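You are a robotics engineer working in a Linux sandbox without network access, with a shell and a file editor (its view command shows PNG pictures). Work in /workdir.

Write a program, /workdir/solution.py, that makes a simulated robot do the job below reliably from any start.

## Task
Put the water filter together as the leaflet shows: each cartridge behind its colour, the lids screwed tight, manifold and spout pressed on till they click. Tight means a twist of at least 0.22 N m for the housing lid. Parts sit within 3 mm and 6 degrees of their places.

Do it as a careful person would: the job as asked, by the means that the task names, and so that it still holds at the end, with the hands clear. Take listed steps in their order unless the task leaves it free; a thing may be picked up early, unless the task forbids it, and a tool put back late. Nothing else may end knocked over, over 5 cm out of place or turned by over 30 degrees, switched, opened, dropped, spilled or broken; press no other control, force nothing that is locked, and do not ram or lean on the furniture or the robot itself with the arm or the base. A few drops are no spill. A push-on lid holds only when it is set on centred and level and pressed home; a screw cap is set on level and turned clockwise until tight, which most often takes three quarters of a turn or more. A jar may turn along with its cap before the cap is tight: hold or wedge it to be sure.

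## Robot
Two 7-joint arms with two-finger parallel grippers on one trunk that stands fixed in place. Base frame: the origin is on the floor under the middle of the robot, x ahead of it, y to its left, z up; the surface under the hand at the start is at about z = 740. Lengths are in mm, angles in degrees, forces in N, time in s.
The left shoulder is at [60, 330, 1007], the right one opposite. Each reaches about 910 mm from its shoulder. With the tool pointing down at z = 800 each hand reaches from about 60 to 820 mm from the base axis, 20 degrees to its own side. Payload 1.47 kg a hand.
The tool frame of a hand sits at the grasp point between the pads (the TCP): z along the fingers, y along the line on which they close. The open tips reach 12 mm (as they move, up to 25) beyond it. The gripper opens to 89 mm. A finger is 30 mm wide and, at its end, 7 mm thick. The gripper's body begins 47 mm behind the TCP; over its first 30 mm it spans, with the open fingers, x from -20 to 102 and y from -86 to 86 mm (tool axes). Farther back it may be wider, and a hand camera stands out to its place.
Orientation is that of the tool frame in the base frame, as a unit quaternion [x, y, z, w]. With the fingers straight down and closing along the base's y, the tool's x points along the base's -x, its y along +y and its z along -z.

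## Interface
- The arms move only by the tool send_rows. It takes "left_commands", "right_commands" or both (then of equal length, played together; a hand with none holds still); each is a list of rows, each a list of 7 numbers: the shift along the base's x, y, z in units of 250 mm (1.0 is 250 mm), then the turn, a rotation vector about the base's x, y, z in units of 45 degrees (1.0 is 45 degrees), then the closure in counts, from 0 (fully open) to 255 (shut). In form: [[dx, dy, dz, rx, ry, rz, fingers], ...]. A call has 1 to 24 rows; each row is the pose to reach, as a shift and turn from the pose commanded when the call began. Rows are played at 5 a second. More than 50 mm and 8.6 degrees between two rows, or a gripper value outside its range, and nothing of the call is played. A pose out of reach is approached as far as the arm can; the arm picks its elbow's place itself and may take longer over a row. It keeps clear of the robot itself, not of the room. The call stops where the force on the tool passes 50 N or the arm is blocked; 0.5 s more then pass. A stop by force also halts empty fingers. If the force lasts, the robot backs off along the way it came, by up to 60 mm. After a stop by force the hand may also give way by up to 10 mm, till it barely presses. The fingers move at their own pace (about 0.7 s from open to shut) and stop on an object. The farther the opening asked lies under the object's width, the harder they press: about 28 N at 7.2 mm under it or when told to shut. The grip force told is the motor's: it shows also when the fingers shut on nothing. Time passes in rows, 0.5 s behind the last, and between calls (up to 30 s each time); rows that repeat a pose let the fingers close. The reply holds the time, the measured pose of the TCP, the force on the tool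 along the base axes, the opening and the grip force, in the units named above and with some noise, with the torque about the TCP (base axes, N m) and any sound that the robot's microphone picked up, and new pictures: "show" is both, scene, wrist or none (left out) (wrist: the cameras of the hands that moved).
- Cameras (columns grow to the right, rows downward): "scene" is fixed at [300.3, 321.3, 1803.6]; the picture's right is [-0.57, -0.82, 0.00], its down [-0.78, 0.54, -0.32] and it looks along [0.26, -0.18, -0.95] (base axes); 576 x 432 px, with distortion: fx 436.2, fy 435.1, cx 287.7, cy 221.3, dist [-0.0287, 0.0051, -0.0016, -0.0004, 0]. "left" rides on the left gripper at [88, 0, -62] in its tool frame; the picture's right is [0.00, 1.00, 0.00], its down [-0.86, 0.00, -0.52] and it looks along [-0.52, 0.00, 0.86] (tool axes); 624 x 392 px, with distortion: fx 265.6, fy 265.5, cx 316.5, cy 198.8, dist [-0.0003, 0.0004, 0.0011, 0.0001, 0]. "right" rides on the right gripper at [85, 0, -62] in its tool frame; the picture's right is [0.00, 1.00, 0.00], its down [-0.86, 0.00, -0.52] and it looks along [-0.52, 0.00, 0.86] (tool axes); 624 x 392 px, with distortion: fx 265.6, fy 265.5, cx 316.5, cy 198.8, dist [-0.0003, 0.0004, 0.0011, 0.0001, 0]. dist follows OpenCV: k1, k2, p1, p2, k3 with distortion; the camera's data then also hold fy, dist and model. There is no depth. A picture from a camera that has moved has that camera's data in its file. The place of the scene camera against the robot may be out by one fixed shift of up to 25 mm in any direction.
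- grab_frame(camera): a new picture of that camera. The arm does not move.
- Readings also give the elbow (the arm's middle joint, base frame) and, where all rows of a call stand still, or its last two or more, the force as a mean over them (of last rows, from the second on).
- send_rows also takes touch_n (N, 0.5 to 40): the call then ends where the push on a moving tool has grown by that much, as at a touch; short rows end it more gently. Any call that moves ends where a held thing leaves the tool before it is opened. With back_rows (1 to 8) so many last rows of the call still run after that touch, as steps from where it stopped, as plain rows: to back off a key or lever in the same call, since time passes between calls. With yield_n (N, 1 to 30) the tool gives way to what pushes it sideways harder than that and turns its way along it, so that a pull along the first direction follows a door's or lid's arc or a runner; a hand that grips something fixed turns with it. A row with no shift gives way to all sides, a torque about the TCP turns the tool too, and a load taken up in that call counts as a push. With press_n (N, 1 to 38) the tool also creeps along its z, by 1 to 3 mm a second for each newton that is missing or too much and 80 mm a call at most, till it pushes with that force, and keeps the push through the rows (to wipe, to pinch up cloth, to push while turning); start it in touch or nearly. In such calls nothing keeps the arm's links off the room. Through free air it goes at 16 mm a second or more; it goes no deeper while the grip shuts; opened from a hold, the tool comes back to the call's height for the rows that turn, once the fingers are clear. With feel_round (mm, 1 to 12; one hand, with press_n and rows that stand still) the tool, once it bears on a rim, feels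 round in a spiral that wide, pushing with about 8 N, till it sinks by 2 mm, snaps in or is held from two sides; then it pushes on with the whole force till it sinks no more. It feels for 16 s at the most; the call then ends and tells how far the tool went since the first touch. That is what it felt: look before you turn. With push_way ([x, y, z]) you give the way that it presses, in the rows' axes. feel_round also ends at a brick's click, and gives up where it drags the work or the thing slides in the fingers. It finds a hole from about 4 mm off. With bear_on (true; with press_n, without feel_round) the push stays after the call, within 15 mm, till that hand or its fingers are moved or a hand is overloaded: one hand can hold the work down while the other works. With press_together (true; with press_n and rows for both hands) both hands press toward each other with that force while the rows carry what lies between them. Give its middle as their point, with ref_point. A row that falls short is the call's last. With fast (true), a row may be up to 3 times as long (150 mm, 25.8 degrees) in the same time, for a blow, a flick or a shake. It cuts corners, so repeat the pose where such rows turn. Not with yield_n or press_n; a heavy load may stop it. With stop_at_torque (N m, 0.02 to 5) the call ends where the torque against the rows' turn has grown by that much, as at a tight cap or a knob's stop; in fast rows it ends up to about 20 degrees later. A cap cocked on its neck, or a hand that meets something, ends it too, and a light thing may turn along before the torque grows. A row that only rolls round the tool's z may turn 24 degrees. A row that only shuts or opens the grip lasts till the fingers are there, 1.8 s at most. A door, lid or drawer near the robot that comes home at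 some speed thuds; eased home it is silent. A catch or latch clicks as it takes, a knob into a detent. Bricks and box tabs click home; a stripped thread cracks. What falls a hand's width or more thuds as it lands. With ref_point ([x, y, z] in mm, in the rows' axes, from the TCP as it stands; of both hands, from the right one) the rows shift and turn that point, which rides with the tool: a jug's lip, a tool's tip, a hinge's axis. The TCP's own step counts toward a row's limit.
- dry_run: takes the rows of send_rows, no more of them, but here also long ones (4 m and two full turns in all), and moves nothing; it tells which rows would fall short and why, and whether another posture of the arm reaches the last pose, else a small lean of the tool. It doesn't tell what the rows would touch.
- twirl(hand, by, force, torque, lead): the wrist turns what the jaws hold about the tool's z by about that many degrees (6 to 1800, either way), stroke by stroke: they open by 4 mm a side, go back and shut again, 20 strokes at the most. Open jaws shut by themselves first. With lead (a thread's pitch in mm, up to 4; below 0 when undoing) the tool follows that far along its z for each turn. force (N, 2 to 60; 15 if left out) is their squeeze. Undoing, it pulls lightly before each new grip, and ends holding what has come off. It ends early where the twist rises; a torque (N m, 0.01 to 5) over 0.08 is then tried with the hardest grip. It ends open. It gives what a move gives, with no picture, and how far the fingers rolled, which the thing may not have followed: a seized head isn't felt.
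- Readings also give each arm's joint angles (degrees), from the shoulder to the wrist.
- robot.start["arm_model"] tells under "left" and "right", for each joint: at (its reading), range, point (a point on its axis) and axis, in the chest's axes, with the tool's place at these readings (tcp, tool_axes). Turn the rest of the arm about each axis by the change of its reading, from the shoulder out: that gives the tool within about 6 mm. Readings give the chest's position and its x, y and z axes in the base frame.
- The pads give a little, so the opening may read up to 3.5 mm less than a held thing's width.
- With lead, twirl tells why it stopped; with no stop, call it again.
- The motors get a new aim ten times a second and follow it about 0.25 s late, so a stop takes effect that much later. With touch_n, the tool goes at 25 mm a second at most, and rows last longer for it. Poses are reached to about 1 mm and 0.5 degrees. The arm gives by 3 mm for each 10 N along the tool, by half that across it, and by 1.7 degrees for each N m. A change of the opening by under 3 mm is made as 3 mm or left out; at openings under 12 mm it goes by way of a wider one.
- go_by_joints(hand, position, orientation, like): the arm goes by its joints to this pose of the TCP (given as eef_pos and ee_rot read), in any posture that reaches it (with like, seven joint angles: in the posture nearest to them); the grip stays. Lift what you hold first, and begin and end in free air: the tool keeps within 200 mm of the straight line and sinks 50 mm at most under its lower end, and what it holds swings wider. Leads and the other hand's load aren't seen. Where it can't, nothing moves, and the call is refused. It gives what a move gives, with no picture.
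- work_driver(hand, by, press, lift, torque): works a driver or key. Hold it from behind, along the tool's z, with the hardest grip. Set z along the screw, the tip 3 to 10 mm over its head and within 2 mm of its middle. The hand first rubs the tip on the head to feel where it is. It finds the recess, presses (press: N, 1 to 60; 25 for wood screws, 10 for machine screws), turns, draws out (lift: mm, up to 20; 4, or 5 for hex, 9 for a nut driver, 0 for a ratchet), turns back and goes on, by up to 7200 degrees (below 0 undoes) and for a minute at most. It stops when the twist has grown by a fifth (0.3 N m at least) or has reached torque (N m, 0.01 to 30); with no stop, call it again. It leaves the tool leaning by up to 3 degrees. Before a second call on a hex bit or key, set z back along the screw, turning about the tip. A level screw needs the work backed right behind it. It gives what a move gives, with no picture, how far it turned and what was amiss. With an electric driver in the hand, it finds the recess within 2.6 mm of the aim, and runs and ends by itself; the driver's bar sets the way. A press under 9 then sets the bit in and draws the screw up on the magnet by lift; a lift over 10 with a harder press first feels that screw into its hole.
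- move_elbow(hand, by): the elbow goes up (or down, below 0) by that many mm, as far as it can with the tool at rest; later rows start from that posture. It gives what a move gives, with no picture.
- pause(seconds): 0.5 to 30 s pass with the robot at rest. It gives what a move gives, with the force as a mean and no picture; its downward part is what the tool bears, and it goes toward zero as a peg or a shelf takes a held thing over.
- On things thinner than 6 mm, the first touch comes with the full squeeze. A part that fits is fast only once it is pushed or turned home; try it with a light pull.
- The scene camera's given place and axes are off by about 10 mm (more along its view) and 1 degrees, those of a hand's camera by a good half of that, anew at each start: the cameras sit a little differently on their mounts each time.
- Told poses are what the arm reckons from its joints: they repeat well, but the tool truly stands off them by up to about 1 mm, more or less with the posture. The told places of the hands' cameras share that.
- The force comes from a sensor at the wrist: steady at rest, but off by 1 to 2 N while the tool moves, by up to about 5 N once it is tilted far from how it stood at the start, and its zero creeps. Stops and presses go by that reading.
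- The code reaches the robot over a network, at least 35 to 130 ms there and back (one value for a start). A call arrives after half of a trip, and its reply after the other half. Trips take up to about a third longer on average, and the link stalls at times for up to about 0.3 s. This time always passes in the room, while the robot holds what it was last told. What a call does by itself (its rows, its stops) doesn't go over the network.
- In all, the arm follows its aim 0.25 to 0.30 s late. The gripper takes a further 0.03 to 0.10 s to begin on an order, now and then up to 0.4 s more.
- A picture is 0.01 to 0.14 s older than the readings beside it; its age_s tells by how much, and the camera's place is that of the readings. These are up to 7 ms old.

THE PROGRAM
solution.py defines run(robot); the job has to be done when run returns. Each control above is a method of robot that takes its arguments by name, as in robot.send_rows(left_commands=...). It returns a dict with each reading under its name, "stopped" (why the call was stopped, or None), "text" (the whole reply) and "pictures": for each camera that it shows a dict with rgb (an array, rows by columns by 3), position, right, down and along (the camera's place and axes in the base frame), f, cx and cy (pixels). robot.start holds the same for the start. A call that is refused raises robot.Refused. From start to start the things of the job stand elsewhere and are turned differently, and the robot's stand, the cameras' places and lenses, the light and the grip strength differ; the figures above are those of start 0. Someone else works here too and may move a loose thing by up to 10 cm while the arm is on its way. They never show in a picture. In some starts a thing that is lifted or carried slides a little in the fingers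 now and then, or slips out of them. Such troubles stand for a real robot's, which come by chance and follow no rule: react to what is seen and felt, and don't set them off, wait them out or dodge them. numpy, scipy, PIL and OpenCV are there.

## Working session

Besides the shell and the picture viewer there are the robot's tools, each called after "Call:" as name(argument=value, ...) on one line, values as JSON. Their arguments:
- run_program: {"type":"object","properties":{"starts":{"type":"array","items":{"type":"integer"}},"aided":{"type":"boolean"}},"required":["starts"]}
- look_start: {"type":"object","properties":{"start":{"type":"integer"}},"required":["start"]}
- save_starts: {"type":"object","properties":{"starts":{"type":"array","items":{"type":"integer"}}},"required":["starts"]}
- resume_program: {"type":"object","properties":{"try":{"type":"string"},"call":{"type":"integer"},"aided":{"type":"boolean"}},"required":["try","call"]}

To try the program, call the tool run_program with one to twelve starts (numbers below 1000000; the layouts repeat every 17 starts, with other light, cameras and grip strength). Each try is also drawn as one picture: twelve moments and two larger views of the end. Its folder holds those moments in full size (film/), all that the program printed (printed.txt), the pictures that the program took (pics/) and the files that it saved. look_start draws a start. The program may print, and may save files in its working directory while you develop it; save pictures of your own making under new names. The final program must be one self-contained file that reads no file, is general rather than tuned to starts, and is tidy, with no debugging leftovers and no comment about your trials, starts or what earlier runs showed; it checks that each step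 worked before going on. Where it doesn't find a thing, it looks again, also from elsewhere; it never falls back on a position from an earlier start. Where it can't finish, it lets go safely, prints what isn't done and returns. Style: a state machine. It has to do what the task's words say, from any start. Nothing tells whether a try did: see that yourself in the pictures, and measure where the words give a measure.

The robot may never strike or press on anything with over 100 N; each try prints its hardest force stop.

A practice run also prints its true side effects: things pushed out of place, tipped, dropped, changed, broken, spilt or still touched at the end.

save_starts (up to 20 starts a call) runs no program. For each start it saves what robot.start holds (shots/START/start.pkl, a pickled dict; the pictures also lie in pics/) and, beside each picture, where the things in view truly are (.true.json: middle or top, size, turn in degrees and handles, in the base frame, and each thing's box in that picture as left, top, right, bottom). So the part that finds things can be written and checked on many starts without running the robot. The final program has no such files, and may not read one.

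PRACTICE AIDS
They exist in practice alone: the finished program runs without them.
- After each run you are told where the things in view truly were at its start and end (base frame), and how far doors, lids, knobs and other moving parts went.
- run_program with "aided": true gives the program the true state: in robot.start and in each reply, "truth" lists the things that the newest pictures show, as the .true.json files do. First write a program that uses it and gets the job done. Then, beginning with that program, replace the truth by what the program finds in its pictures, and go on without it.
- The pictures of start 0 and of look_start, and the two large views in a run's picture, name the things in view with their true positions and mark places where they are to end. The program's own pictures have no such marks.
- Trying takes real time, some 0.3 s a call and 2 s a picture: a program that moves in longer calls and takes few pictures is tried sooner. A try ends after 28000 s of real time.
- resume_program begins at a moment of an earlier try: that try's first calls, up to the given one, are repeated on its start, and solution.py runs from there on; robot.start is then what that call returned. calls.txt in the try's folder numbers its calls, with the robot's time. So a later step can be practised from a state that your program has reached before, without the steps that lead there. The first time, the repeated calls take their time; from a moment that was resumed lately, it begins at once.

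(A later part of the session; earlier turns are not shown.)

```bash
cd /workdir && cat src/a_motion.py src/b_vision.py
```

```text
"""Puts the water filter together: cartridges, sealing rings, lids, manifold, spout.

Lengths are in mm, angles in degrees, forces in N. Every part's own frame has its origin in the
middle of its foot and z along its axis.
"""
import contextlib
import functools
import itertools
import math

import cv2
import numpy as np
from scipy.optimize import least_squares
from scipy.spatial.transform import Rotation

TABLE = 740.0
X, Y, Z = np.eye(3)


class Trouble(Exception):
    """A step did not work."""


# ---------------------------------------------------------------------------------------------
# Geometry
# ---------------------------------------------------------------------------------------------

def norm(v):
    return float(np.linalg.norm(v))


def unit(v):
    return np.asarray(v, float) / max(norm(v), 1e-9)


def turn(vector):
    """Rotation matrix of a rotation vector in degrees."""
    return cv2.Rodrigues(np.radians(np.asarray(vector, float)))[0]


def turn_vector(matrix):
    return Rotation.from_matrix(matrix).as_rotvec(degrees=True)


def swing(a, b):
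    """Rotation vector of the shortest turn from direction a to direction b."""
    axis = np.cross(a, b)
    return unit(axis) * math.degrees(math.atan2(norm(axis), np.dot(a, b)))


def bearing(v):
    return math.degrees(math.atan2(v[1], v[0]))


def heading(angle):
    return np.array([math.cos(math.radians(angle)), math.sin(math.radians(angle)), 0.0])


def wrap(angle):
    return (angle + 180) % 360 - 180


class Pose:
    """A rigid placement; `a @ b` chains two of them, `a @ points` carries points."""

    def __init__(self, p=(0, 0, 0), R=np.eye(3)):
        self.p, self.R = np.array(p, float), R

    def __matmul__(self, other):
        if isinstance(other, Pose):
            return Pose(self @ other.p, self.R @ other.R)
        return np.asarray(other, float) @ self.R.T + self.p

    def __add__(self, shift):
        return Pose(self.p + shift, self.R)

    def inverse(self):
        return Pose(-self.p @ self.R, self.R.T)

    def nudged(self, step):
        """Shifted by step[:3] and turned about its origin by step[3:], in the outer axes."""
        return Pose(self.p + step[:3], turn(step[3:]) @ self.R)

    def at_height(self, z):
        return Pose([self.p[0], self.p[1], z], self.R)

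    @property
    def tilt(self):
        return norm(swing(Z, self.R[:, 2]))


DOWN = np.diag([-1.0, 1.0, -1.0])


def attitude(yaw, lean=(0, 0, 0)):
    """The tool pointing down, turned by yaw and then leaned by a level rotation vector."""
    return turn(lean) @ turn(Z * yaw) @ DOWN


def yaw_and_lean(R):
    lean = swing(Z, -R[:, 2])
    return bearing(turn(-lean) @ -R[:, 0]), lean


# ---------------------------------------------------------------------------------------------
# The robot
# ---------------------------------------------------------------------------------------------

FULLY_OPEN = 88.7
CAMERA = Pose([87, 0, -62], turn(Y * -31.15) @ turn(Z * 90))
TWISTS = (28, 322)


def tip_length(opening):
    """How far the finger tips stand beyond the TCP."""
    return float(np.interp(opening, [0, 5.4, 18.7, 33.3, 47.3, 61.2, 74.8, 88.7],
                           [23.7, 24.3, 24.4, 24.1, 22.7, 20.3, 16.8, 11.6]))


class Arm:
    """One arm with its gripper and its camera.

    Its twist is the tool's yaw as the wrist feels it: counted from the line that leads away from
    the shoulder, in the sense in which the last joint has room.
    """

    def __init__(self, robot, name, readings):
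        self.robot, self.name, self.readings = robot, name, readings
        self.side = 1 if name == 'left' else -1
        self.shoulder = np.array([60.0, 330.0 * self.side, 1007.0])
        self.width = FULLY_OPEN
        self.camera = CAMERA
        self.white = np.full(3, 160, np.float32)
        self.clicked = False

    def read(self, what):
        return self.readings[f'{self.name}_{what}']

    @property
    def pose(self):
        return Pose(self.read('eef_pos'), Rotation.from_quat(self.read('ee_rot')).as_matrix())

    @property
    def opening(self):
        return self.read('opening')

    @property
    def force(self):
        return np.array(self.read('ft_force'), float)

    def azimuth(self, point):
        return bearing(point - self.shoulder)

    def yaw_for(self, twist, point):
        return self.azimuth(point) + self.side * twist

    def twist(self, pose):
        return self.side * (yaw_and_lean(pose.R)[0] - self.azimuth(pose.p)) % 360

    def spare_reach(self, pose):
        """How much farther the wrist could stretch than this pose asks."""
        axis = pose.R[:, 2]
        flange = pose.p - 247 * axis - self.shoulder
        wrist = flange - 76 * unit(flange - axis * np.dot(flange, axis))
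        return 648 - norm(wrist)

    def within_reach(self, pose):
        """The pose, drawn toward the shoulder as far as need be."""
        inward = -heading(self.azimuth(pose.p))
        for _ in range(80):
            if self.spare_reach(pose) >= 0:
                break
            pose = pose + inward * 5
        return pose

    def command(self, control, **options):
        try:
            reply = getattr(self.robot, control)(**options)
        except self.robot.Refused as refusal:
            raise Trouble(f'the robot refused a move ({refusal})') from refusal
        self.readings.update(reply)
        self.clicked |= any(sound in str(reply.get('heard')) for sound in ('snap', 'click'))
        return reply

    def send(self, steps, **options):
        """Plays (shift, turn vector) steps, all counted from the pose last commanded."""
        count = int(np.clip(round((FULLY_OPEN - self.width) / 0.347), 0, 255))
        rows = [[float(x) for x in (*np.divide(shift, 250), *np.divide(angle, 45))] + [count]
                for shift, angle in steps]
        return self.command('send_rows', **{f'{self.name}_commands': rows}, **options)

    def stay(self, rows=1, **options):
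        return self.send([(np.zeros(3), np.zeros(3))] * rows, **options)

    def set_width(self, width):
        self.width = width
        self.stay(2)

    def way_to(self, goal, stride):
        """Poses in a straight line from here to a goal, with the wrist rolling the way it has room."""
        start = self.pose
        (yaw, lean), (_, last_lean) = yaw_and_lean(start.R), yaw_and_lean(goal.R)
        twist = self.twist(start)
        twist += 360 * round((self.read('joint angles')[6] + 165 - twist) / 360)
        last_twist = (self.twist(goal) + 10) % 360 - 10
        roll = self.side * (last_twist - twist) + self.azimuth(goal.p) - self.azimuth(start.p)
        count = math.ceil(max(norm(goal.p - start.p) / stride,
                              math.hypot(roll, norm(last_lean - lean)) / 7.5, 1))
        return [Pose(start.p + (goal.p - start.p) * share,
                     attitude(yaw + roll * share, lean + (last_lean - lean) * share))
                for share in np.arange(count + 1) / count]

    def follow(self, way, **options):
        """Moves through poses, the first being the present one; tells whether nothing stopped it."""
        for first in range(0, len(way) - 1, 22):
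            start, *leg = way[first:first + 23]
            steps = [(pose.p - start.p, turn_vector(pose.R @ start.R.T)) for pose in leg]
            if self.send(steps, **options)['stopped']:
                return False
        return True

    def go(self, goal, stride=40.0, **options):
        return self.follow(self.way_to(goal, stride), **options)

    @property
    def wound(self):
        """Whether the elbow has crept round the arm, which would run the shoulder into its stop."""
        return abs(self.read('joint angles')[2]) > 30

    def unwind(self):
        pose, roll = self.pose, self.read('joint angles')[6]
        with contextlib.suppress(Trouble):
            self.command('go_by_joints', hand=self.name, position=pose.p.tolist(),
                         orientation=Rotation.from_matrix(pose.R).as_quat().tolist(),
                         like=[-self.azimuth(pose.p), 0, 0, 100, 0, 80, roll])

    def settle(self, goal, point=np.zeros(3)):
        """Moves to a pose until a point that rides with the tool is closely in its place."""
        for _ in range(4):
            self.go(goal)
            if norm(self.pose @ point - goal @ point) < 0.4:
                break

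    def lower(self, goal, force, stride=2.0):
        """Feels its way to a pose; gives the distance that was left when it met something."""
        for _ in range(3):
            before = self.pose.p
            if self.go(goal, stride, touch_n=force) or norm(self.pose.p - before) < 0.7:
                break
        return norm(goal.p - self.pose.p)

    def press(self):
        """Pushes down until something clicks, steering against side forces; then eases off."""
        start, rest = self.pose.p, self.force
        inward = -heading(self.azimuth(start))
        pushed = np.zeros(3)
        for _ in range(24):
            force = self.force - rest
            if self.clicked or norm(force) > 44 or start[2] - self.pose.p[2] > 12:
                break
            step = force * [0.4, 0.4, 0] + 0.43 * inward - 3 * Z
            pushed += step
            if self.send([(step, np.zeros(3))] * 2)['stopped']:
                return
        self.send([(self.pose.p - start - pushed, np.zeros(3))] * 2)
from src.a_motion import *  # dev


def box_corners(low, high):
    return np.array(list(itertools.product(*zip(low, high))), float)


def gripper_pieces(opening):
    """The gripper and the wrist as convex pieces in the tool frame: fingers and their links first."""
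    half, tip = opening / 2, tip_length(opening)
    elbow = np.interp(opening, [0, 44, 88], [50, 71, 87]), -np.interp(opening, [0, 44, 88], [40, 48, 70])
    pieces = []
    for side in (1, -1):
        flip = np.array([1, side, 1])
        pieces.append(flip * box_corners([-15, half, tip - 10], [15, half + 7, tip]))
        pieces.append(flip * box_corners([-15, half, tip - 42], [15, half + 14, tip - 10]))
        pieces.append(flip * np.array([(x, *corner) for x in (-12, 12) for corner in
                                       ((half + 15, tip - 40), elbow, (50, elbow[1] - 25), (half - 2, -47),
                                        (half, tip - 40))]))
    pieces.append(box_corners([-30, -54, -160], [32, 54, -47]))
    pieces.append(box_corners([74, -14, -100], [112, 14, -62]))
    pieces.append(box_corners([-58, -18, -120], [-30, 18, -80]))
    pieces.append(box_corners([-50, -50, -330], [50, 50, -160]))
    return pieces


# ---------------------------------------------------------------------------------------------
# Pictures
# ---------------------------------------------------------------------------------------------

def ramp(x, low, high):
    return np.clip((x - low) / (high - low), 0, 1)


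class View:
    """A hand camera's picture, with the tool's pose when it was taken."""

    def __init__(self, picture, arm):
        self.arm, self.opening = arm, arm.opening
        axes = np.array([picture['right'], picture['down'], picture['along']], float).T
        self.tool = Pose(arm.pose.p, Rotation.from_matrix(axes @ CAMERA.R.T).as_matrix())
        self.rgb = cv2.GaussianBlur(np.asarray(picture['rgb'], np.float32), (0, 0), 0.6)
        self.focus = np.array([picture['f'], picture.get('fy', picture['f'])], float)
        self.middle = np.array([picture['cx'], picture['cy']], float)
        self.distortion = np.array(picture.get('dist', np.zeros(5)), float)

    @property
    def camera(self):
        return self.tool @ self.arm.camera

    def pixels(self, points):
        """Where points given in the camera's frame show in the picture."""
        depth = np.maximum(points[..., 2], 1.0)
        x, y = np.clip(points[..., 0] / depth, -3, 3), np.clip(points[..., 1] / depth, -3, 3)
        k1, k2, p1, p2, _ = self.distortion
        r2 = x * x + y * y
        scale = 1 + r2 * (k1 + k2 * r2)
        return np.stack([x * scale + 2 * p1 * x * y + p2 * (r2 + 2 * x * x),
                         y * scale + 2 * p2 * x * y + p1 * (r2 + 2 * y * y)], -1) * self.focus + self.middle

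    def project(self, points):
        return self.pixels(self.camera.inverse() @ points)

    def sample(self, image, pixels):
        flat = pixels.reshape(-1, 2).astype(np.float32)
        padded = np.resize(flat, (-(-len(flat) // 512), 512, 2))
        values = cv2.remap(image, padded, None, cv2.INTER_LINEAR)
        return values.reshape(-1, *image.shape[2:])[:len(flat)].reshape(pixels.shape[:-1] + image.shape[2:])

    def maps(self):
        """How far each pixel is of each colour, from 0 to 1."""
        rgb = cv2.GaussianBlur(self.rgb, (0, 0), 0.5) / self.arm.white + 0.02
        light = rgb[..., 1]
        r, b = np.log(rgb[..., 0] / light), np.log(rgb[..., 2] / light)
        tint = np.hypot(r + 0.02, b - 0.03)
        red = ramp(r + b, 0.2, 0.55) * ramp(rgb[..., 0], 0.1, 0.2)
        grey = np.log(light)
        return {'red': cv2.dilate(red, np.ones((3, 3))),
                'redness': (self.rgb / self.arm.white) @ np.float32([150, -250, 100]),
                'tealness': (self.rgb / self.arm.white) @ np.float32([-150, 150, 0]),
                'orange': ramp(-b, 0.25, 0.4) * ramp(r, 0.15, 0.25),
                'blue': ramp(b, 0.12, 0.25) * ramp(-r, 0.15, 0.3),
                'bluish': cv2.dilate(ramp(b, 0.06, 0.12) * ramp(b - r, 0.15, 0.3), np.ones((3, 3))),
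                'teal': ramp(-r - np.abs(b), 0.06, 0.14),
                'white': ramp(-tint, -0.14, -0.09) * ramp(light, 0.36, 0.5),
                'black': ramp(-tint, -0.25, -0.15) * ramp(-light, -0.7, -0.58),
                'hole': ramp(cv2.dilate(grey, np.ones((9, 9))) - grey, 0.25, 0.6),
                'metal': cv2.dilate(ramp(cv2.morphologyEx(grey, cv2.MORPH_GRADIENT, np.ones((5, 5))), 0.15, 0.35)
                                    * ramp(r, -0.12, -0.04) * ramp(-np.abs(b), -0.25, -0.15), np.ones((5, 5))),
                'vivid': (self.rgb / self.arm.white) @ np.float32([[80, 300, 0], [80, -300, -300], [80, 0, 300]]),
                'rgb': self.rgb}

    def clear(self):
        """0 where the fingers hide the room, else 1."""
        clear = np.zeros(self.rgb.shape[:2], np.float32)
        clear[3:-3, 3:-3] = 1
        for piece in gripper_pieces(self.opening)[:6]:
            hull = cv2.convexHull(self.pixels(self.arm.camera.inverse() @ piece).astype(np.int32))
            cv2.fillConvexPoly(clear, hull, 0)
            cv2.polylines(clear, [hull], True, 0, 5)
        return clear


def look(arm):
    """A picture, taken after a still row so that the arm is at rest."""
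    return View(arm.stay(show='wrist')['pictures'][arm.name], arm)


def level_grid(middle, radius, step):
    """Points on a level square; rows run along y and columns along x."""
    span = np.arange(-radius, radius + step / 2, step)
    return middle + span[None, :, None] * X + span[:, None, None] * Y


# ---------------------------------------------------------------------------------------------
# Fitting outlines to edges
# ---------------------------------------------------------------------------------------------
# An outline is an array with one row for each point: its place, and the way the edge runs there.

def circle(middle, radius, count=32, facing=0.0, spread=180.0):
    angles = np.radians(facing + spread * (2 * (np.arange(count) + 0.5) / count - 1))
    c, s = np.cos(angles), np.sin(angles)
    return np.c_[np.add(middle, radius * np.c_[c, s, 0 * c]), -s, c, 0 * c]


def line(a, b, count=8):
    return np.c_[np.linspace(a, b, count), np.tile(unit(np.subtract(b, a)), (count, 1))]


def flanks(foot, radius, height, eye, count=8):
    """The two lines along which an upright cylinder is seen to end."""
    way = eye - foot
    half = math.degrees(math.acos(min(radius / max(norm(way[:2]), 1e-6), 1.0)))
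    ends = [foot + radius * heading(bearing(way) + sign * half) for sign in (1, -1)]
    return np.vstack([line(end, end + Z * height, count) for end in ends])


def cylinder(radius, height, eye):
    """The border of an upright cylinder against what lies behind it."""
    ends = [circle(Z * z, radius, 12, bearing(eye) + 180 * beyond, 65)
            for z, beyond in ((0, eye[2] < 0), (height, eye[2] > height))]
    return np.vstack([*ends, flanks(Z * 5, radius, height - 10, eye, round(height / 7))])


def find_edges(view, place, outline, reach, signal):
    """The strongest edge within `reach` pixels of each outline point.

    A signal of one channel counts only where it is higher to the left of the outline.
    """
    points = outline[:, :3]
    at = view.pixels(place @ points)
    along = view.pixels(place @ (points + 0.1 * outline[:, 3:])) - at
    along /= np.maximum(np.linalg.norm(along, axis=1, keepdims=True), 1e-9)
    across = along[:, ::-1] * [-1, 1]
    offsets = np.arange(-reach - 1, reach + 1.01, 0.5)
    spots = at[:, None] + offsets[:, None] * across[:, None]
    profile = sum(view.sample(view.maps[signal], spots + k * along[:, None]) for k in (-1, 0, 1)) / 3
    profile = profile.reshape(len(at), len(offsets), -1)
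    fall = profile[:, :-2] - profile[:, 2:]
    slope = fall[..., 0] if fall.shape[2] == 1 else np.linalg.norm(fall, axis=2)
    before, here, after = slope[:, :-2], slope[:, 1:-1], slope[:, 2:]
    offsets = offsets[2:-2]
    worth = here * ((here >= before) & (here > after)) * np.exp(-0.7 * (offsets / reach) ** 2)
    rows, best = np.arange(len(at)), worth.argmax(1)
    before, here, after = before[rows, best], here[rows, best], after[rows, best]
    offset = offsets[best] + 0.25 * (after - before) / np.maximum(2 * here - before - after, 1e-6)
    seen = view.sample(view.clear, at) > 0.5
    found = seen & (worth[rows, best] > 2.5)
    return points[found], (at + offset[:, None] * across)[found], across[found], seen.sum()


def fit(placing, spread, outline, views, reaches=(5, 3, 2, 1.5), signal='rgb'):
    """Adjusts some unknowns until an outline lies on the pictures' edges.

    placing(x, view) is the thing's pose in that view's camera, spread the doubt of each unknown
    and outline(eye) the thing's edges as seen from a point in its own frame. Gives the unknowns
    and the share of the outline that lies on an edge.
    """
    spread = np.array(spread, float)
    free = np.eye(len(spread))[spread > 0] * spread
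    y = np.zeros(len(free))

    def misses(y):
        return np.concatenate([((view.pixels(placing(y @ free, view) @ points) - at) * across).sum(1)
                               for view, (points, at, across, _) in zip(views, edges)])

    for reach in reaches:
        places = [placing(y @ free, view) for view in views]
        edges = [find_edges(view, place, outline(place.inverse().p), reach, signal)
                 for view, place in zip(views, places)]
        scale = 0.25 * reach
        for _ in range(5):
            miss = misses(y)
            slopes = np.array([misses(y + 1e-3 * e) - miss for e in np.eye(len(y))]) / 1e-3
            weighted = slopes / (1 + (miss / scale) ** 2)
            y = y - np.linalg.solve(weighted @ slopes.T + np.eye(len(y)), weighted @ miss + y)
    seen = sum(edge[3] for edge in edges)
    return y @ free, np.sum(np.abs(misses(y)) < 0.7) / max(seen, 30)


def refine(pose, spread, outline, views, **options):
    """Fits the pose of a thing at rest."""
    step, quality = fit(lambda x, view: view.camera.inverse() @ pose.nudged(x), spread, outline, views, **options)
    return pose.nudged(step), quality
```

```bash
cd /workdir && cat src/c_base.py src/d_parts.py
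```

```text
from src.b_vision import *  # dev


# ---------------------------------------------------------------------------------------------
# The base: x runs toward the riser, y away from the labels
# ---------------------------------------------------------------------------------------------

SLOTS = (-105.0, -20.0, 65.0)
AXIS_Y, RISER_X = 7.0, 125.0
LABEL_Y, LABEL_Z = -33.15, 30.4
NECK_TOP, FLANGE_TOP = 112.0, 96.0


def label_outline(eye=None):
    """The black and the orange bar."""
    parts = []
    for x in SLOTS[1:]:
        for sign in (1, -1):
            y = LABEL_Y + 4.78 * sign
            parts.append(line([x - 30, y, LABEL_Z], [x + 30, y, LABEL_Z], 10))
            parts.append(circle([x + 30.65 * sign, LABEL_Y, LABEL_Z], 4.78, 5, 90 - 90 * sign, 25))
    return np.vstack(parts)


def bare_base_outline(eye):
    parts = [label_outline()]
    for x in SLOTS:
        middle = np.array([x, AXIS_Y, NECK_TOP])
        parts += [circle(middle, 19.55, 28), circle(middle, 23.45, 14, bearing(middle - eye), 70)]
    return np.vstack(parts)


def spot_base(view, around, radius):
    """Rough poses of the base: wherever a black and an orange bar lie in line on something pale."""
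    step = 1.5
    grid = level_grid(np.array([around[0], around[1], TABLE + LABEL_Z]), radius, step)
    plan = view.sample(view.rgb, view.project(grid))
    blue = plan[..., 2]
    ground = cv2.morphologyEx(blue, cv2.MORPH_CLOSE, cv2.getStructuringElement(cv2.MORPH_ELLIPSE, (13, 13)))
    marks = cv2.morphologyEx((blue < 0.62 * ground).astype(np.uint8), cv2.MORPH_OPEN, np.ones((3, 3)))
    count, labels, stats, _ = cv2.connectedComponentsWithStats(marks)
    bars = []
    for k in range(1, count):
        if 350 < stats[k, cv2.CC_STAT_AREA] * step ** 2 < 1200:
            points = grid[labels == k]
            spreads, axes = np.linalg.eigh(np.cov(points.T))
            if 16 < math.sqrt(spreads[2]) < 25 and spreads[1] < 20:
                colour = plan[labels == k].mean(0)
                bars.append((points.mean(0), axes[:, 2], colour[0] / colour[2]))
    poses = []
    for (black, a, dull), (orange, b, bright) in itertools.permutations(bars, 2):
        way = unit(orange - black)
        if 74 < norm(orange - black) < 96 and min(abs(way @ a), abs(way @ b)) > 0.98 and bright > 1.6 * dull:
            labels = Pose((black + orange) / 2, turn(Z * bearing(way)))
            poses.append(labels @ Pose([-np.mean(SLOTS[1:]), -LABEL_Y, -LABEL_Z]))
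    return poses


def calibrate(arm, views, base):
    """Finds how the hand's camera really sits, and the base, from several views of the base."""
    edges = []
    for view in views:
        for rough in spot_base(view, base.p, 220)[:1]:
            pose, quality = refine(rough, (6, 6, 15, 0, 0, 2), label_outline, [view])
            if quality > 0.6:
                points = label_outline()[:, :3]
                edges.append((view, points, view.project(pose @ points)))
    if len(edges) < 3:
        raise Trouble('the base is not seen well enough')
    spread = np.array([20, 20, 0, 0, 0, 3, 10, 10, 10, 0.7, 0.7, 0.7])
    camera = arm.camera

    def placing(x, view):
        return (view.tool @ camera.nudged(x[6:])).inverse() @ base.nudged(x[:6])

    def misses(y):
        return np.concatenate([(view.pixels(placing(y * spread, view) @ points) - at).ravel() / 5
                               for view, points, at in edges] + [y])

    x = least_squares(misses, np.zeros(12), loss='soft_l1').x * spread
    base, camera = base.nudged(x[:6]), camera.nudged(x[6:])
    x, quality = fit(placing, spread / 2, bare_base_outline, views, (3, 2, 1.5, 1.5))
    base, arm.camera = base.nudged(x[:6]), camera.nudged(x[6:])
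    plate = base @ [(x, y, LABEL_Z) for x in range(-55, 100, 5) for y in (-25, -52)]
    arm.white = np.median(np.vstack([view.sample(view.rgb, view.project(plate)) for view in views]), 0)
    for view in views:
        del view.maps
    return base, quality
from src.c_base import *  # dev


# ---------------------------------------------------------------------------------------------
# The loose things
# ---------------------------------------------------------------------------------------------

TRAY_FLOOR, TRAY_RIM = TABLE + 6, TABLE + 16


def spots(*outlines):
    return np.vstack(outlines)[:, :3]


def resting(tip, height, axis=Y):
    """A way to rest: tipped about a level axis, with the origin at a height."""
    return Pose(Z * height, turn(axis * tip))


def side_gaps(blocks, points):
    """The level distance of each point from each block."""
    x, y, yaw, half_length, half_width, radius, _ = np.transpose(blocks)
    dx, dy = points[:, :1] - x, points[:, 1:2] - y
    c, s = np.cos(np.radians(yaw)), np.sin(np.radians(yaw))
    return np.hypot(np.maximum(np.abs(dx * c + dy * s) - half_length, 0),
                    np.maximum(np.abs(dy * c - dx * s) - half_width, 0)) - radius


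def ground(blocks, points, margin=0.0):
    """The height of whatever lies under each point."""
    return np.where(side_gaps(blocks, points) <= margin, np.array(blocks)[:, 6], TABLE).max(1)


def agreement(views, colour, points):
    """For each row of points, how far those of them that are in sight show a colour."""
    if colour.startswith('not '):
        return 1 - agreement(views, colour[4:], points)
    sight, shown = 0, 0
    for view in views:
        at = view.project(points)
        clear = view.sample(view.clear, at)
        sight, shown = sight + clear.sum(1), shown + (clear * view.sample(view.maps[colour], at)).sum(1)
    return shown / np.maximum(sight, 0.6 * points.shape[1])


class Thing:
    """What a thing looks like.

    rests: the ways in which it may lie. probes: the colours that points of it show, the first
    point being its anchor. spread: how far a fit may move it from where a search put it.
    """
    grid_step, yaw_step = 3.0, 30
    signal = 'vivid'
    spread = (4, 4, 4, 0, 0, 0)
    reaches = (5, 3, 2, 1.5)
    good_fit = 0.5
    most_guesses = 8
    centre = np.zeros(3)

    def gap(self, a, b):
        return norm(a @ self.centre - b @ self.centre)

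    def differ(self, a, b):
        return norm((a.p - b.p)[:2]) > 15

    def search(self, views, area):
        """Poses in an area at which the colours fit this thing, the likeliest first."""
        grid = area(self.grid_step)
        (key, anchor), *probes = self.probes
        hits = []
        for rest in self.rests:
            rest = rest + (rest @ anchor[0]) * [-1, -1, 0]
            first = agreement(views, key, grid[:, None] + rest @ anchor)
            for yaw in range(0, 360, self.yaw_step):
                pose = Pose(R=turn(Z * yaw)) @ rest
                places, score = grid[first > 0.45], first[first > 0.45] ** 0.3
                for colour, points in probes:
                    if len(places):
                        score = score * agreement(views, colour, places[:, None] + pose @ points)
                        places, score = places[score > 0.35], score[score > 0.35]
                hits += [(score[k], pose + places[k]) for k in np.argsort(-score)[:100]]
        best = []
        for _, pose in sorted(hits, key=lambda hit: -hit[0])[:3000]:
            if len(best) < self.most_guesses and all(self.differ(pose, other) for other in best):
                best.append(pose)
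        return best

    def refine(self, pose, views, spread=None):
        return refine(pose, spread or self.spread, self.outline, views, reaches=self.reaches, signal=self.signal)

    def is_genuine(self, pose, views):
        return all(agreement(views, colour, (pose @ points)[None])[0] > 0.5 for colour, points in self.probes)

    def locate(self, views, guesses):
        """The guesses that are borne out, fitted, the best first."""
        found = []
        for pose, quality in sorted((self.refine(pose, views) for pose in guesses), key=lambda fitted: -fitted[1]):
            if (quality > self.good_fit and self.is_genuine(pose, views)
                    and all(self.gap(pose, other) > 30 for other in found)):
                found.append(pose)
        return found


class Tray(Thing):
    rests = (resting(0, TABLE),)
    grid_step, yaw_step = 7.0, 4
    signal = 'tealness'
    spread = (5, 5, 0, 0, 0, 2)
    good_fit = 0.4

    def __init__(self):
        def square(half):
            edge = spots(line([-105, half, 10], [105, half, 10], 6))
            return np.vstack([edge @ turn(Z * angle) for angle in range(0, 360, 90)])
        self.probes = (('teal', [(-40, -40, 6)]), ('teal', square(124)), ('not teal', square(147)),
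                       *(('not teal', side) for side in np.split(square(175), 4)))

    def outline(self, eye):
        parts = []
        for angle in range(0, 360, 90):
            out, along = heading(angle), heading(angle + 90)
            middle = out * 133.5 if eye @ out > 135 else out * 135.2 + Z * 15.5
            parts.append(line(middle - 120 * along, middle + 120 * along, 16))
        return np.vstack(parts)


class Fallen(Thing):
    """How a part looks when it lies on its side or leans on something."""
    grid_step, yaw_step = 5.0, 12
    spread = (5, 5, 5, 6, 6, 6)
    reaches = (10, 6, 4, 2, 1.5)
    most_guesses = 80

    def __init__(self, part, attitudes, probes, is_genuine=None):
        self.outline, self.signal, self.centre, self.probes = part.fallen_outline, part.signal, part.centre, probes
        self.is_genuine = is_genuine or self.is_genuine
        self.rests = [Pose(Z * (TABLE + rise - (part.skin @ R.T)[:, 2].min()), R)
                      for R in attitudes for rise in (0, 10, 30)]

    def differ(self, a, b):
        return np.abs(a.p - b.p).max() > 12 or a.R[:, 2] @ b.R[:, 2] < 0.92


class Part(Thing):
    """A part of the filter: how it is gripped and where it belongs.

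    bulk: balls (x, y, z, radius) that fill it. width: its width in the fingers, which come at it
    opened to `gape` and reach down to `tips_at`. lift: how far it is raised straight up. slack:
    how it may shift in the fingers. seat: its height above the table when it is set on, which it
    comes to from `entry`; home: its height when it is fast.
    """
    spins = range(0, 360, 15)
    leans = (0, 8, -8, 16, -16, 24, -24, 32, -32)
    round, looks = True, 1
    seated_fit = 0.42
    drop = 2.1
    lookout = (0, 0, 0)
    slack = (1.5, 1, 1, 0, 0, 0)

    def skin(self):
        """Points all over it."""
        ways = np.vstack([np.eye(3), -np.eye(3), box_corners([-1] * 3, [1] * 3) / math.sqrt(3)])
        return (self.bulk[:, None, :3] + self.bulk[:, None, 3:] * ways).reshape(-1, 3)

    @property
    def centre(self):
        return self.bulk[:, :3].mean(0)

    @property
    def height(self):
        return self.skin[:, 2].max()

    def aspect(self, pose):
        """What it looks like in a pose."""
        return self.fallen if pose.tilt > 5 else self

    def grips(self, pose, arm, blocks):
        """Tool poses that grip it, each with a cost."""
        return self.side_grips(pose, blocks) if pose.tilt > 40 else self.top_grips(pose)

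    def side_grips(self, pose, blocks):
        """Grips across the waist of a part that lies, leaning as far toward its top as need be to stand it up."""
        axis, waist = pose.R[:, 2], pose @ (Z * self.waist)
        tips = gripper_pieces(self.gape)[0] * [[[1, 1, 1]], [[1, -1, 1]]]
        for lean, side in itertools.product(range(-56, 57, 8), (1, -1)):
            across = side * unit(np.cross(Z, axis))
            up = turn(across * lean) @ Z
            tool = Pose(waist + up * (tip_length(self.width) - 8), np.c_[np.cross(up, across), across, -up])
            points = tool @ tips.reshape(-1, 3)
            rise = max(0, np.max(ground(blocks, points, 2) + 1.5 - points[:, 2]))
            if points[:, 2].min() + rise < waist[2] - 5:
                yield tool + Z * rise, 0.5 * abs(lean) + 0.6 * norm(swing(up, axis)) + rise

    def top_grips(self, pose):
        pad = tip_length(self.width) - 8
        for spin, lean in itertools.product(self.spins, self.leans):
            R = turn(Z * spin) @ turn(Y * lean) @ DOWN
            angle = math.radians(abs(lean))
            middle = Z * (self.tips_at + 8 * math.cos(angle) + 15 * math.sin(angle))
            yield pose @ Pose(middle - pad * R[:, 2], R), abs(lean)

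    def is_gripped(self, opening):
        return abs(opening - self.width) < 3.5

    def landings(self, home):
        """Poses in which it may be found once it has been set on."""
        return [home, home + Z * (self.seat - self.home)]

    def held_outline(self, eye):
        return self.outline(eye)

    def seated_outline(self, eye):
        return self.outline(eye)

    def fallen_outline(self, eye):
        return self.outline(eye)


class Cartridge(Part):
    rests = (resting(0, TABLE + 3),)
    bulk = np.array([(0, 0, z, 18.5) for z in (18.5, 40, 60, 81.5)])
    good_fit = 0.66
    width, gape, tips_at, waist, lift = 36.4, 56, 70, 84, 120
    entry, seat, home, drop = NECK_TOP, 45.0, 30.0, 10

    def __init__(self, colour):
        self.name, self.colour = f'{colour} cartridge', colour
        self.probes = (('hole', [(0, 0, 100)]), ('white', spots(circle(Z * 100, 12, 8))), (colour, self.side(0)))
        self.fallen = Fallen(self, [turn(Y * tip) for tip in range(20, 131, 10)],
                             ((colour, [(-18, 0, 50)]), (colour, self.side(180)),
                              ('not ' + colour, [(0, y, z) for y in (-30, 30) for z in (20, 50, 80)]),
                              ('white', [(-18, 0, 4), (-18, 0, 96)])), self.is_genuine)

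    @staticmethod
    def side(facing):
        return spots(*(circle(Z * z, 18, 3, facing, 45) for z in (30, 52, 75)))

    def is_genuine(self, pose, views):
        """Tells the colours apart by the body beside its own cap, and the top from the foot by its hole."""
        shades, holes = [], 0
        for view in views:
            eye = pose.inverse() @ view.camera.p
            cap, body = (view.project(pose @ points) for points in
                         (spots(circle(Z * 96, 18, 5, bearing(eye), 40)), self.side(bearing(eye))))
            if view.sample(view.clear, cap).min() > 0.5 and view.sample(view.clear, body).mean() > 0.6:
                shades.append(np.median(view.sample(view.rgb, body), 0) / np.median(view.sample(view.rgb, cap), 0))
            for end, way in ((100, 1), (0, -1)):
                at = view.project(pose @ [(0, 0, end)])
                if way * unit(eye - Z * end)[2] > 0.25 and view.sample(view.clear, at)[0] > 0.5:
                    holes += way * (view.sample(view.maps['hole'], at)[0] - 0.4)
        if not shades or holes < 0:
            return False
        red, green, blue = np.median(shades, 0)
        return self.colour == ('orange' if red > 1.5 * blue else 'white' if green > 0.73 else 'black')

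    def seated_outline(self, eye):
        return np.vstack([circle(Z * 100, 18, 24, bearing(eye) + 180, 105), circle(Z * 100.7, 4.7, 12)])

    def outline(self, eye):
        return np.vstack([self.seated_outline(eye), flanks(Z * 10, 17.85, 75, eye)])

    def held_outline(self, eye):
        facing = bearing(eye)
        return np.vstack([circle(Z * 100.7, 4.7, 12), circle(Z * 100, 18, 10, facing + 180, 50),
                          circle(Z * 92.2, 18, 10, facing, 50), circle(Z * 8, 17.5, 14, facing, 50),
                          flanks(Z * 12, 17.85, 65, eye, 12)])

    def fallen_outline(self, eye):
        hole = [circle(Z * 100.7, 4.7, 12)] if eye[2] > 130 else []
        return np.vstack([cylinder(17.9, 100, eye), *hole, *(circle(Z * z, 18, 6, bearing(eye), 50) for z in (8, 92.2))])


class Ring(Part):
    name = 'sealing ring'
    radius = 26.1
    rests = (resting(0, TABLE + 2.5), resting(0, TRAY_FLOOR + 2.5), resting(-10, TABLE + 13),
             resting(-22, TABLE + 13), resting(-22, TABLE + 18), resting(-32, TABLE + 15))
    wall = spots(circle([0, 0, 0], radius, 24))
    probes = (('red', [(radius, 0, 0)]), ('red', wall[::2]))
    yaw_step = 15
    section = box_corners([-2.2, -2.2], [2.2, 2.2])
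    signal = 'redness'
    spread = (4, 4, 4, 8, 8, 0)
    good_fit = 0.6
    bulk = np.c_[wall, np.full(len(wall), 2.5)]
    width, gape, lift, looks = 8.6, 21, 30, 2
    slack = (1, 1, 0.7, 8, 8, 2)
    entry, seat, home = 132.5, 132.5, FLANGE_TOP + 1.5

    def __init__(self):
        self.fallen = Fallen(self, [turn(Y * -tip) for tip in range(0, 61, 12)], self.probes)

    def aspect(self, pose):
        return self

    def outline(self, eye, count=32, spread=180.0):
        """Both borders of its wall, whose section is square."""
        wall = circle([0, 0, 0], self.radius, count, bearing(eye), spread)
        points, along = wall[:, :3], wall[:, 3:]
        corners = self.section[:, :1] * points[:, None] / self.radius + self.section[:, 1:] * Z
        right = np.cross(along, eye - points)
        corner = corners[np.arange(count), np.einsum('ijk,ik->ij', corners, right).argmax(1)]
        return np.vstack([np.c_[points + corner, along], np.c_[points - corner, -along]])

    def seated_outline(self, eye):
        return self.outline(eye, 20, 95)

    def grips(self, pose, arm, blocks):
        """One finger inside the ring and one outside, since a grip round it only squashes it."""
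        normal, half = pose.R[:, 2], self.gape / 2
        inward = heading(arm.azimuth(pose.p) + 180)
        ups = [normal] + [unit(Z + inward * slope) for slope in (0.07, 0.15, 0.3, 0.45)]
        ups += [unit(normal + Z), Z] if pose.tilt > 5 else []
        sole = list(itertools.product(np.linspace(-15, 15, 7), np.linspace(-half - 7, half + 7, 9), [0]))
        wall = pose @ spots(circle([0, 0, 0], self.radius, 120))
        for spin, up, aside in itertools.product(self.spins, ups, (0, 5, -5, 9, -9)):
            across = unit(np.cross(up, pose.R @ heading(spin + 90)))
            R = np.c_[np.cross(up, across), across, -up]
            tips = Pose(pose @ (24 * heading(spin)) + aside * R[:, 0] - 4.5 * up, R)
            points = tips @ sole
            tips += up * max(0, np.max(ground(blocks, points, 2) - points[:, 2]) / up[2])
            x, y, _ = np.abs(tips.inverse() @ wall).T
            cover = np.clip(2.2 + (wall - tips.p) @ up, 0, 4.4) / 4.4
            gripped = cover[(x < 15) & (y < half)].sum() / 23
            trodden = cover[(x < 18.5) & (y > half - 3.2) & (y < half + 10.5)].sum()
            twisted = abs(math.degrees(math.asin(across @ normal)))
            if gripped > 0.3 and trodden < 0.2 and twisted < 22:
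                cost = 40 * (1 - gripped) + twisted + norm(swing(up, normal))
                for half_turn in (0, 180):
                    yield tips @ Pose(Z * -tip_length(self.gape), turn(Z * half_turn)), cost

    def is_gripped(self, opening):
        return 2.5 < opening < 12

    def landings(self, home):
        hanging = [Pose(home.p + Z * 10, turn(21 * heading(angle))) for angle in range(0, 360, 45)]
        return [home, home + Z * 17, *hanging]


class Lid(Part):
    name = 'lid'
    rests = (resting(0, TRAY_FLOOR),)
    probes = (('white', [(0, 0, 49)]), ('blue', spots(circle(Z * 38, 21, 10, 0, 110))),
              ('blue', spots(circle(Z * 8, 27, 5, 0, 50))))
    good_fit = 0.62
    bulk = np.array([(0, 0, 26, 28)])
    width, gape, tips_at, waist, lift = 56.1, 72, 8, 23, 62
    entry, seat, home = NECK_TOP, 107.8, 100.0

    def __init__(self):
        shell = spots(circle(Z * 6, 23, 6), circle(Z * 32, 23, 6))
        self.fallen = Fallen(self, [turn(Y * tip) for tip in range(15, 166, 15)],
                             (('blue', [(0, 0, 19)]), ('blue', shell)))

    def fallen_outline(self, eye):
        nipple = [flanks(Z * 43, 5, 8, eye, 4)] if eye[2] > 0 else []
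        return np.vstack([cylinder(28, 38, eye), *nipple])

    def outline(self, eye):
        facing = bearing(eye)
        return np.vstack([circle([0, 0, 0], 28.1, 14, facing, 60), circle(Z * 38, 27.5, 32),
                          flanks(Z * 5, 28, 27, eye, 4), flanks(Z * 43, 5, 6, eye, 3),
                          circle(Z * 39.5, 5, 5, facing, 60), circle(Z * 53, 4.3, 5, facing + 180, 60)])


class Manifold(Part):
    name = 'manifold'
    rests = (resting(0, TRAY_FLOOR),)
    probes = (('bluish', [(-14, 0, 28)]), ('bluish', [(-66.5, 0, 28)]), ('bluish', [(38.5, 0, 28)]),
              ('white', [(x, y, 28) for x in (-100, -46, 6, 60, 80) for y in (-6, 0, 6)]),
              ('hole', [(115, 0, 41.5)]))
    yaw_step = 2
    spread = (4, 4, 4, 0, 0, 2)
    bulk = np.array([(x, 0, 16, 14) for x in range(-115, 116, 23)] + [(115, 0, 31, 11)])
    spins, round = (0, 180), False
    width, gape, tips_at, lift = 24.1, 35, 5, 65
    lookout = (-45, -95, 0)
    entry, seat, home = 153.0, 143.0, 141.0
    drop = 3

    def __init__(self):
        self.fallen = Fallen(self, [turn(Y * tip) @ turn(X * roll) for tip in range(-12, 13, 6) for roll in (-20, 0, 20)],
                             self.probes)
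        self.fallen.yaw_step = 3

    def outline(self, eye):
        parts = [circle([115, 0, 41.5], 6.3, 12)]
        for side in (1, -1):
            z = 13 if side * eye[1] > 12 else 28
            parts.append(line([-110, 11.85 * side, z], [100, 11.85 * side, z], 14))
            for x in (-57.8, -5.25, 47.3):
                parts += [line([x - 28, 1.72 * side, 28], [x - 15, 1.72 * side, 28], 3),
                          line([x - 10, 4.7 * side, 28], [x - 4, 1.9 * side, 28], 3),
                          line([x - 11.9, 3 * side, 28], [x - 11.9, 4 * side, 28], 2),
                          line([x - 30, 0.2 * side, 28], [x - 30, 0.6 * side, 28], 2)]
        return np.vstack(parts)


def spout_tube():
    """The middle line of the spout's tube, which bends toward its own x."""
    def bend(x, z, radius, facing):
        return circle([x, z, 0], radius, 5, facing, 45)[:, [0, 2, 1, 3, 5, 4]]
    return np.vstack([line([0, 0, 54], [0, 0, 70], 5), bend(20, 72, 20, 135),
                      line([23, 0, 92], [53, 0, 92], 7), bend(56, 78, 14, 45),
                      line([70, 0, 76], [70, 0, 69], 3)])


class Spout(Part):
    name = 'spout'
    tube = spout_tube()
    holder = Pose([29, 90, 6], turn(Z * 180))
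    probes = (('metal', tube[13:14, :3]), ('metal', tube[9:18:2, :3]))
    spread = (2, 2, 0.3, 1, 1, 3)
    good_fit = 0.33
    bulk = np.vstack([np.c_[tube[::2, :3], np.full(len(tube[::2]), 5.5)], [(0, 0, 9, 9), (0, 0, 35, 10)]])
    spins, leans, round, looks = (0,), (0, 8, -8, 16, -16), False, 2
    lookout = (0, 0, 20)
    width, gape, tips_at, waist, lift = 9.9, 32, 46, 30, 42
    entry, seat, home = 183.0, 170.0, 169.0
    drop = 9

    def __init__(self):
        attitudes = [turn(X * (side + tip)) @ turn(Z * roll)
                     for side in (90, -90) for tip in (-16, 0, 16) for roll in (-32, -16, 0, 16, 32)]
        self.fallen = Fallen(self, attitudes, (*self.probes, ('metal', self.tube[19::2, :3]),
                                               ('metal', [(0, 0, z) for z in range(8, 80, 14)]),
                                               ('not metal', [(35, 0, 65), (30, 0, 30), (50, 0, 45), (-22, 0, 60)])))

    def is_gripped(self, opening):
        return 6.5 < opening < 21

    def outline(self, eye):
        aside = np.cross(self.tube[:, 3:], eye - self.tube[:, :3])
        aside = np.c_[5 * aside / np.linalg.norm(aside, axis=1, keepdims=True), 0 * aside]
        return np.vstack([self.tube + aside, self.tube - aside, circle(Z * 45, 9, 16)])

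    def fallen_outline(self, eye):
        return np.vstack([self.outline(eye)[:-16], flanks(Z * 16, 9, 26, eye, 8), flanks(Z * 2, 5, 8, eye, 3),
                          circle(Z * 45, 9, 4, bearing(eye), 70), circle(Z * 13, 9, 4, bearing(eye), 70),
                          circle(Z * 0, 5, 3, bearing(eye), 50)])
```

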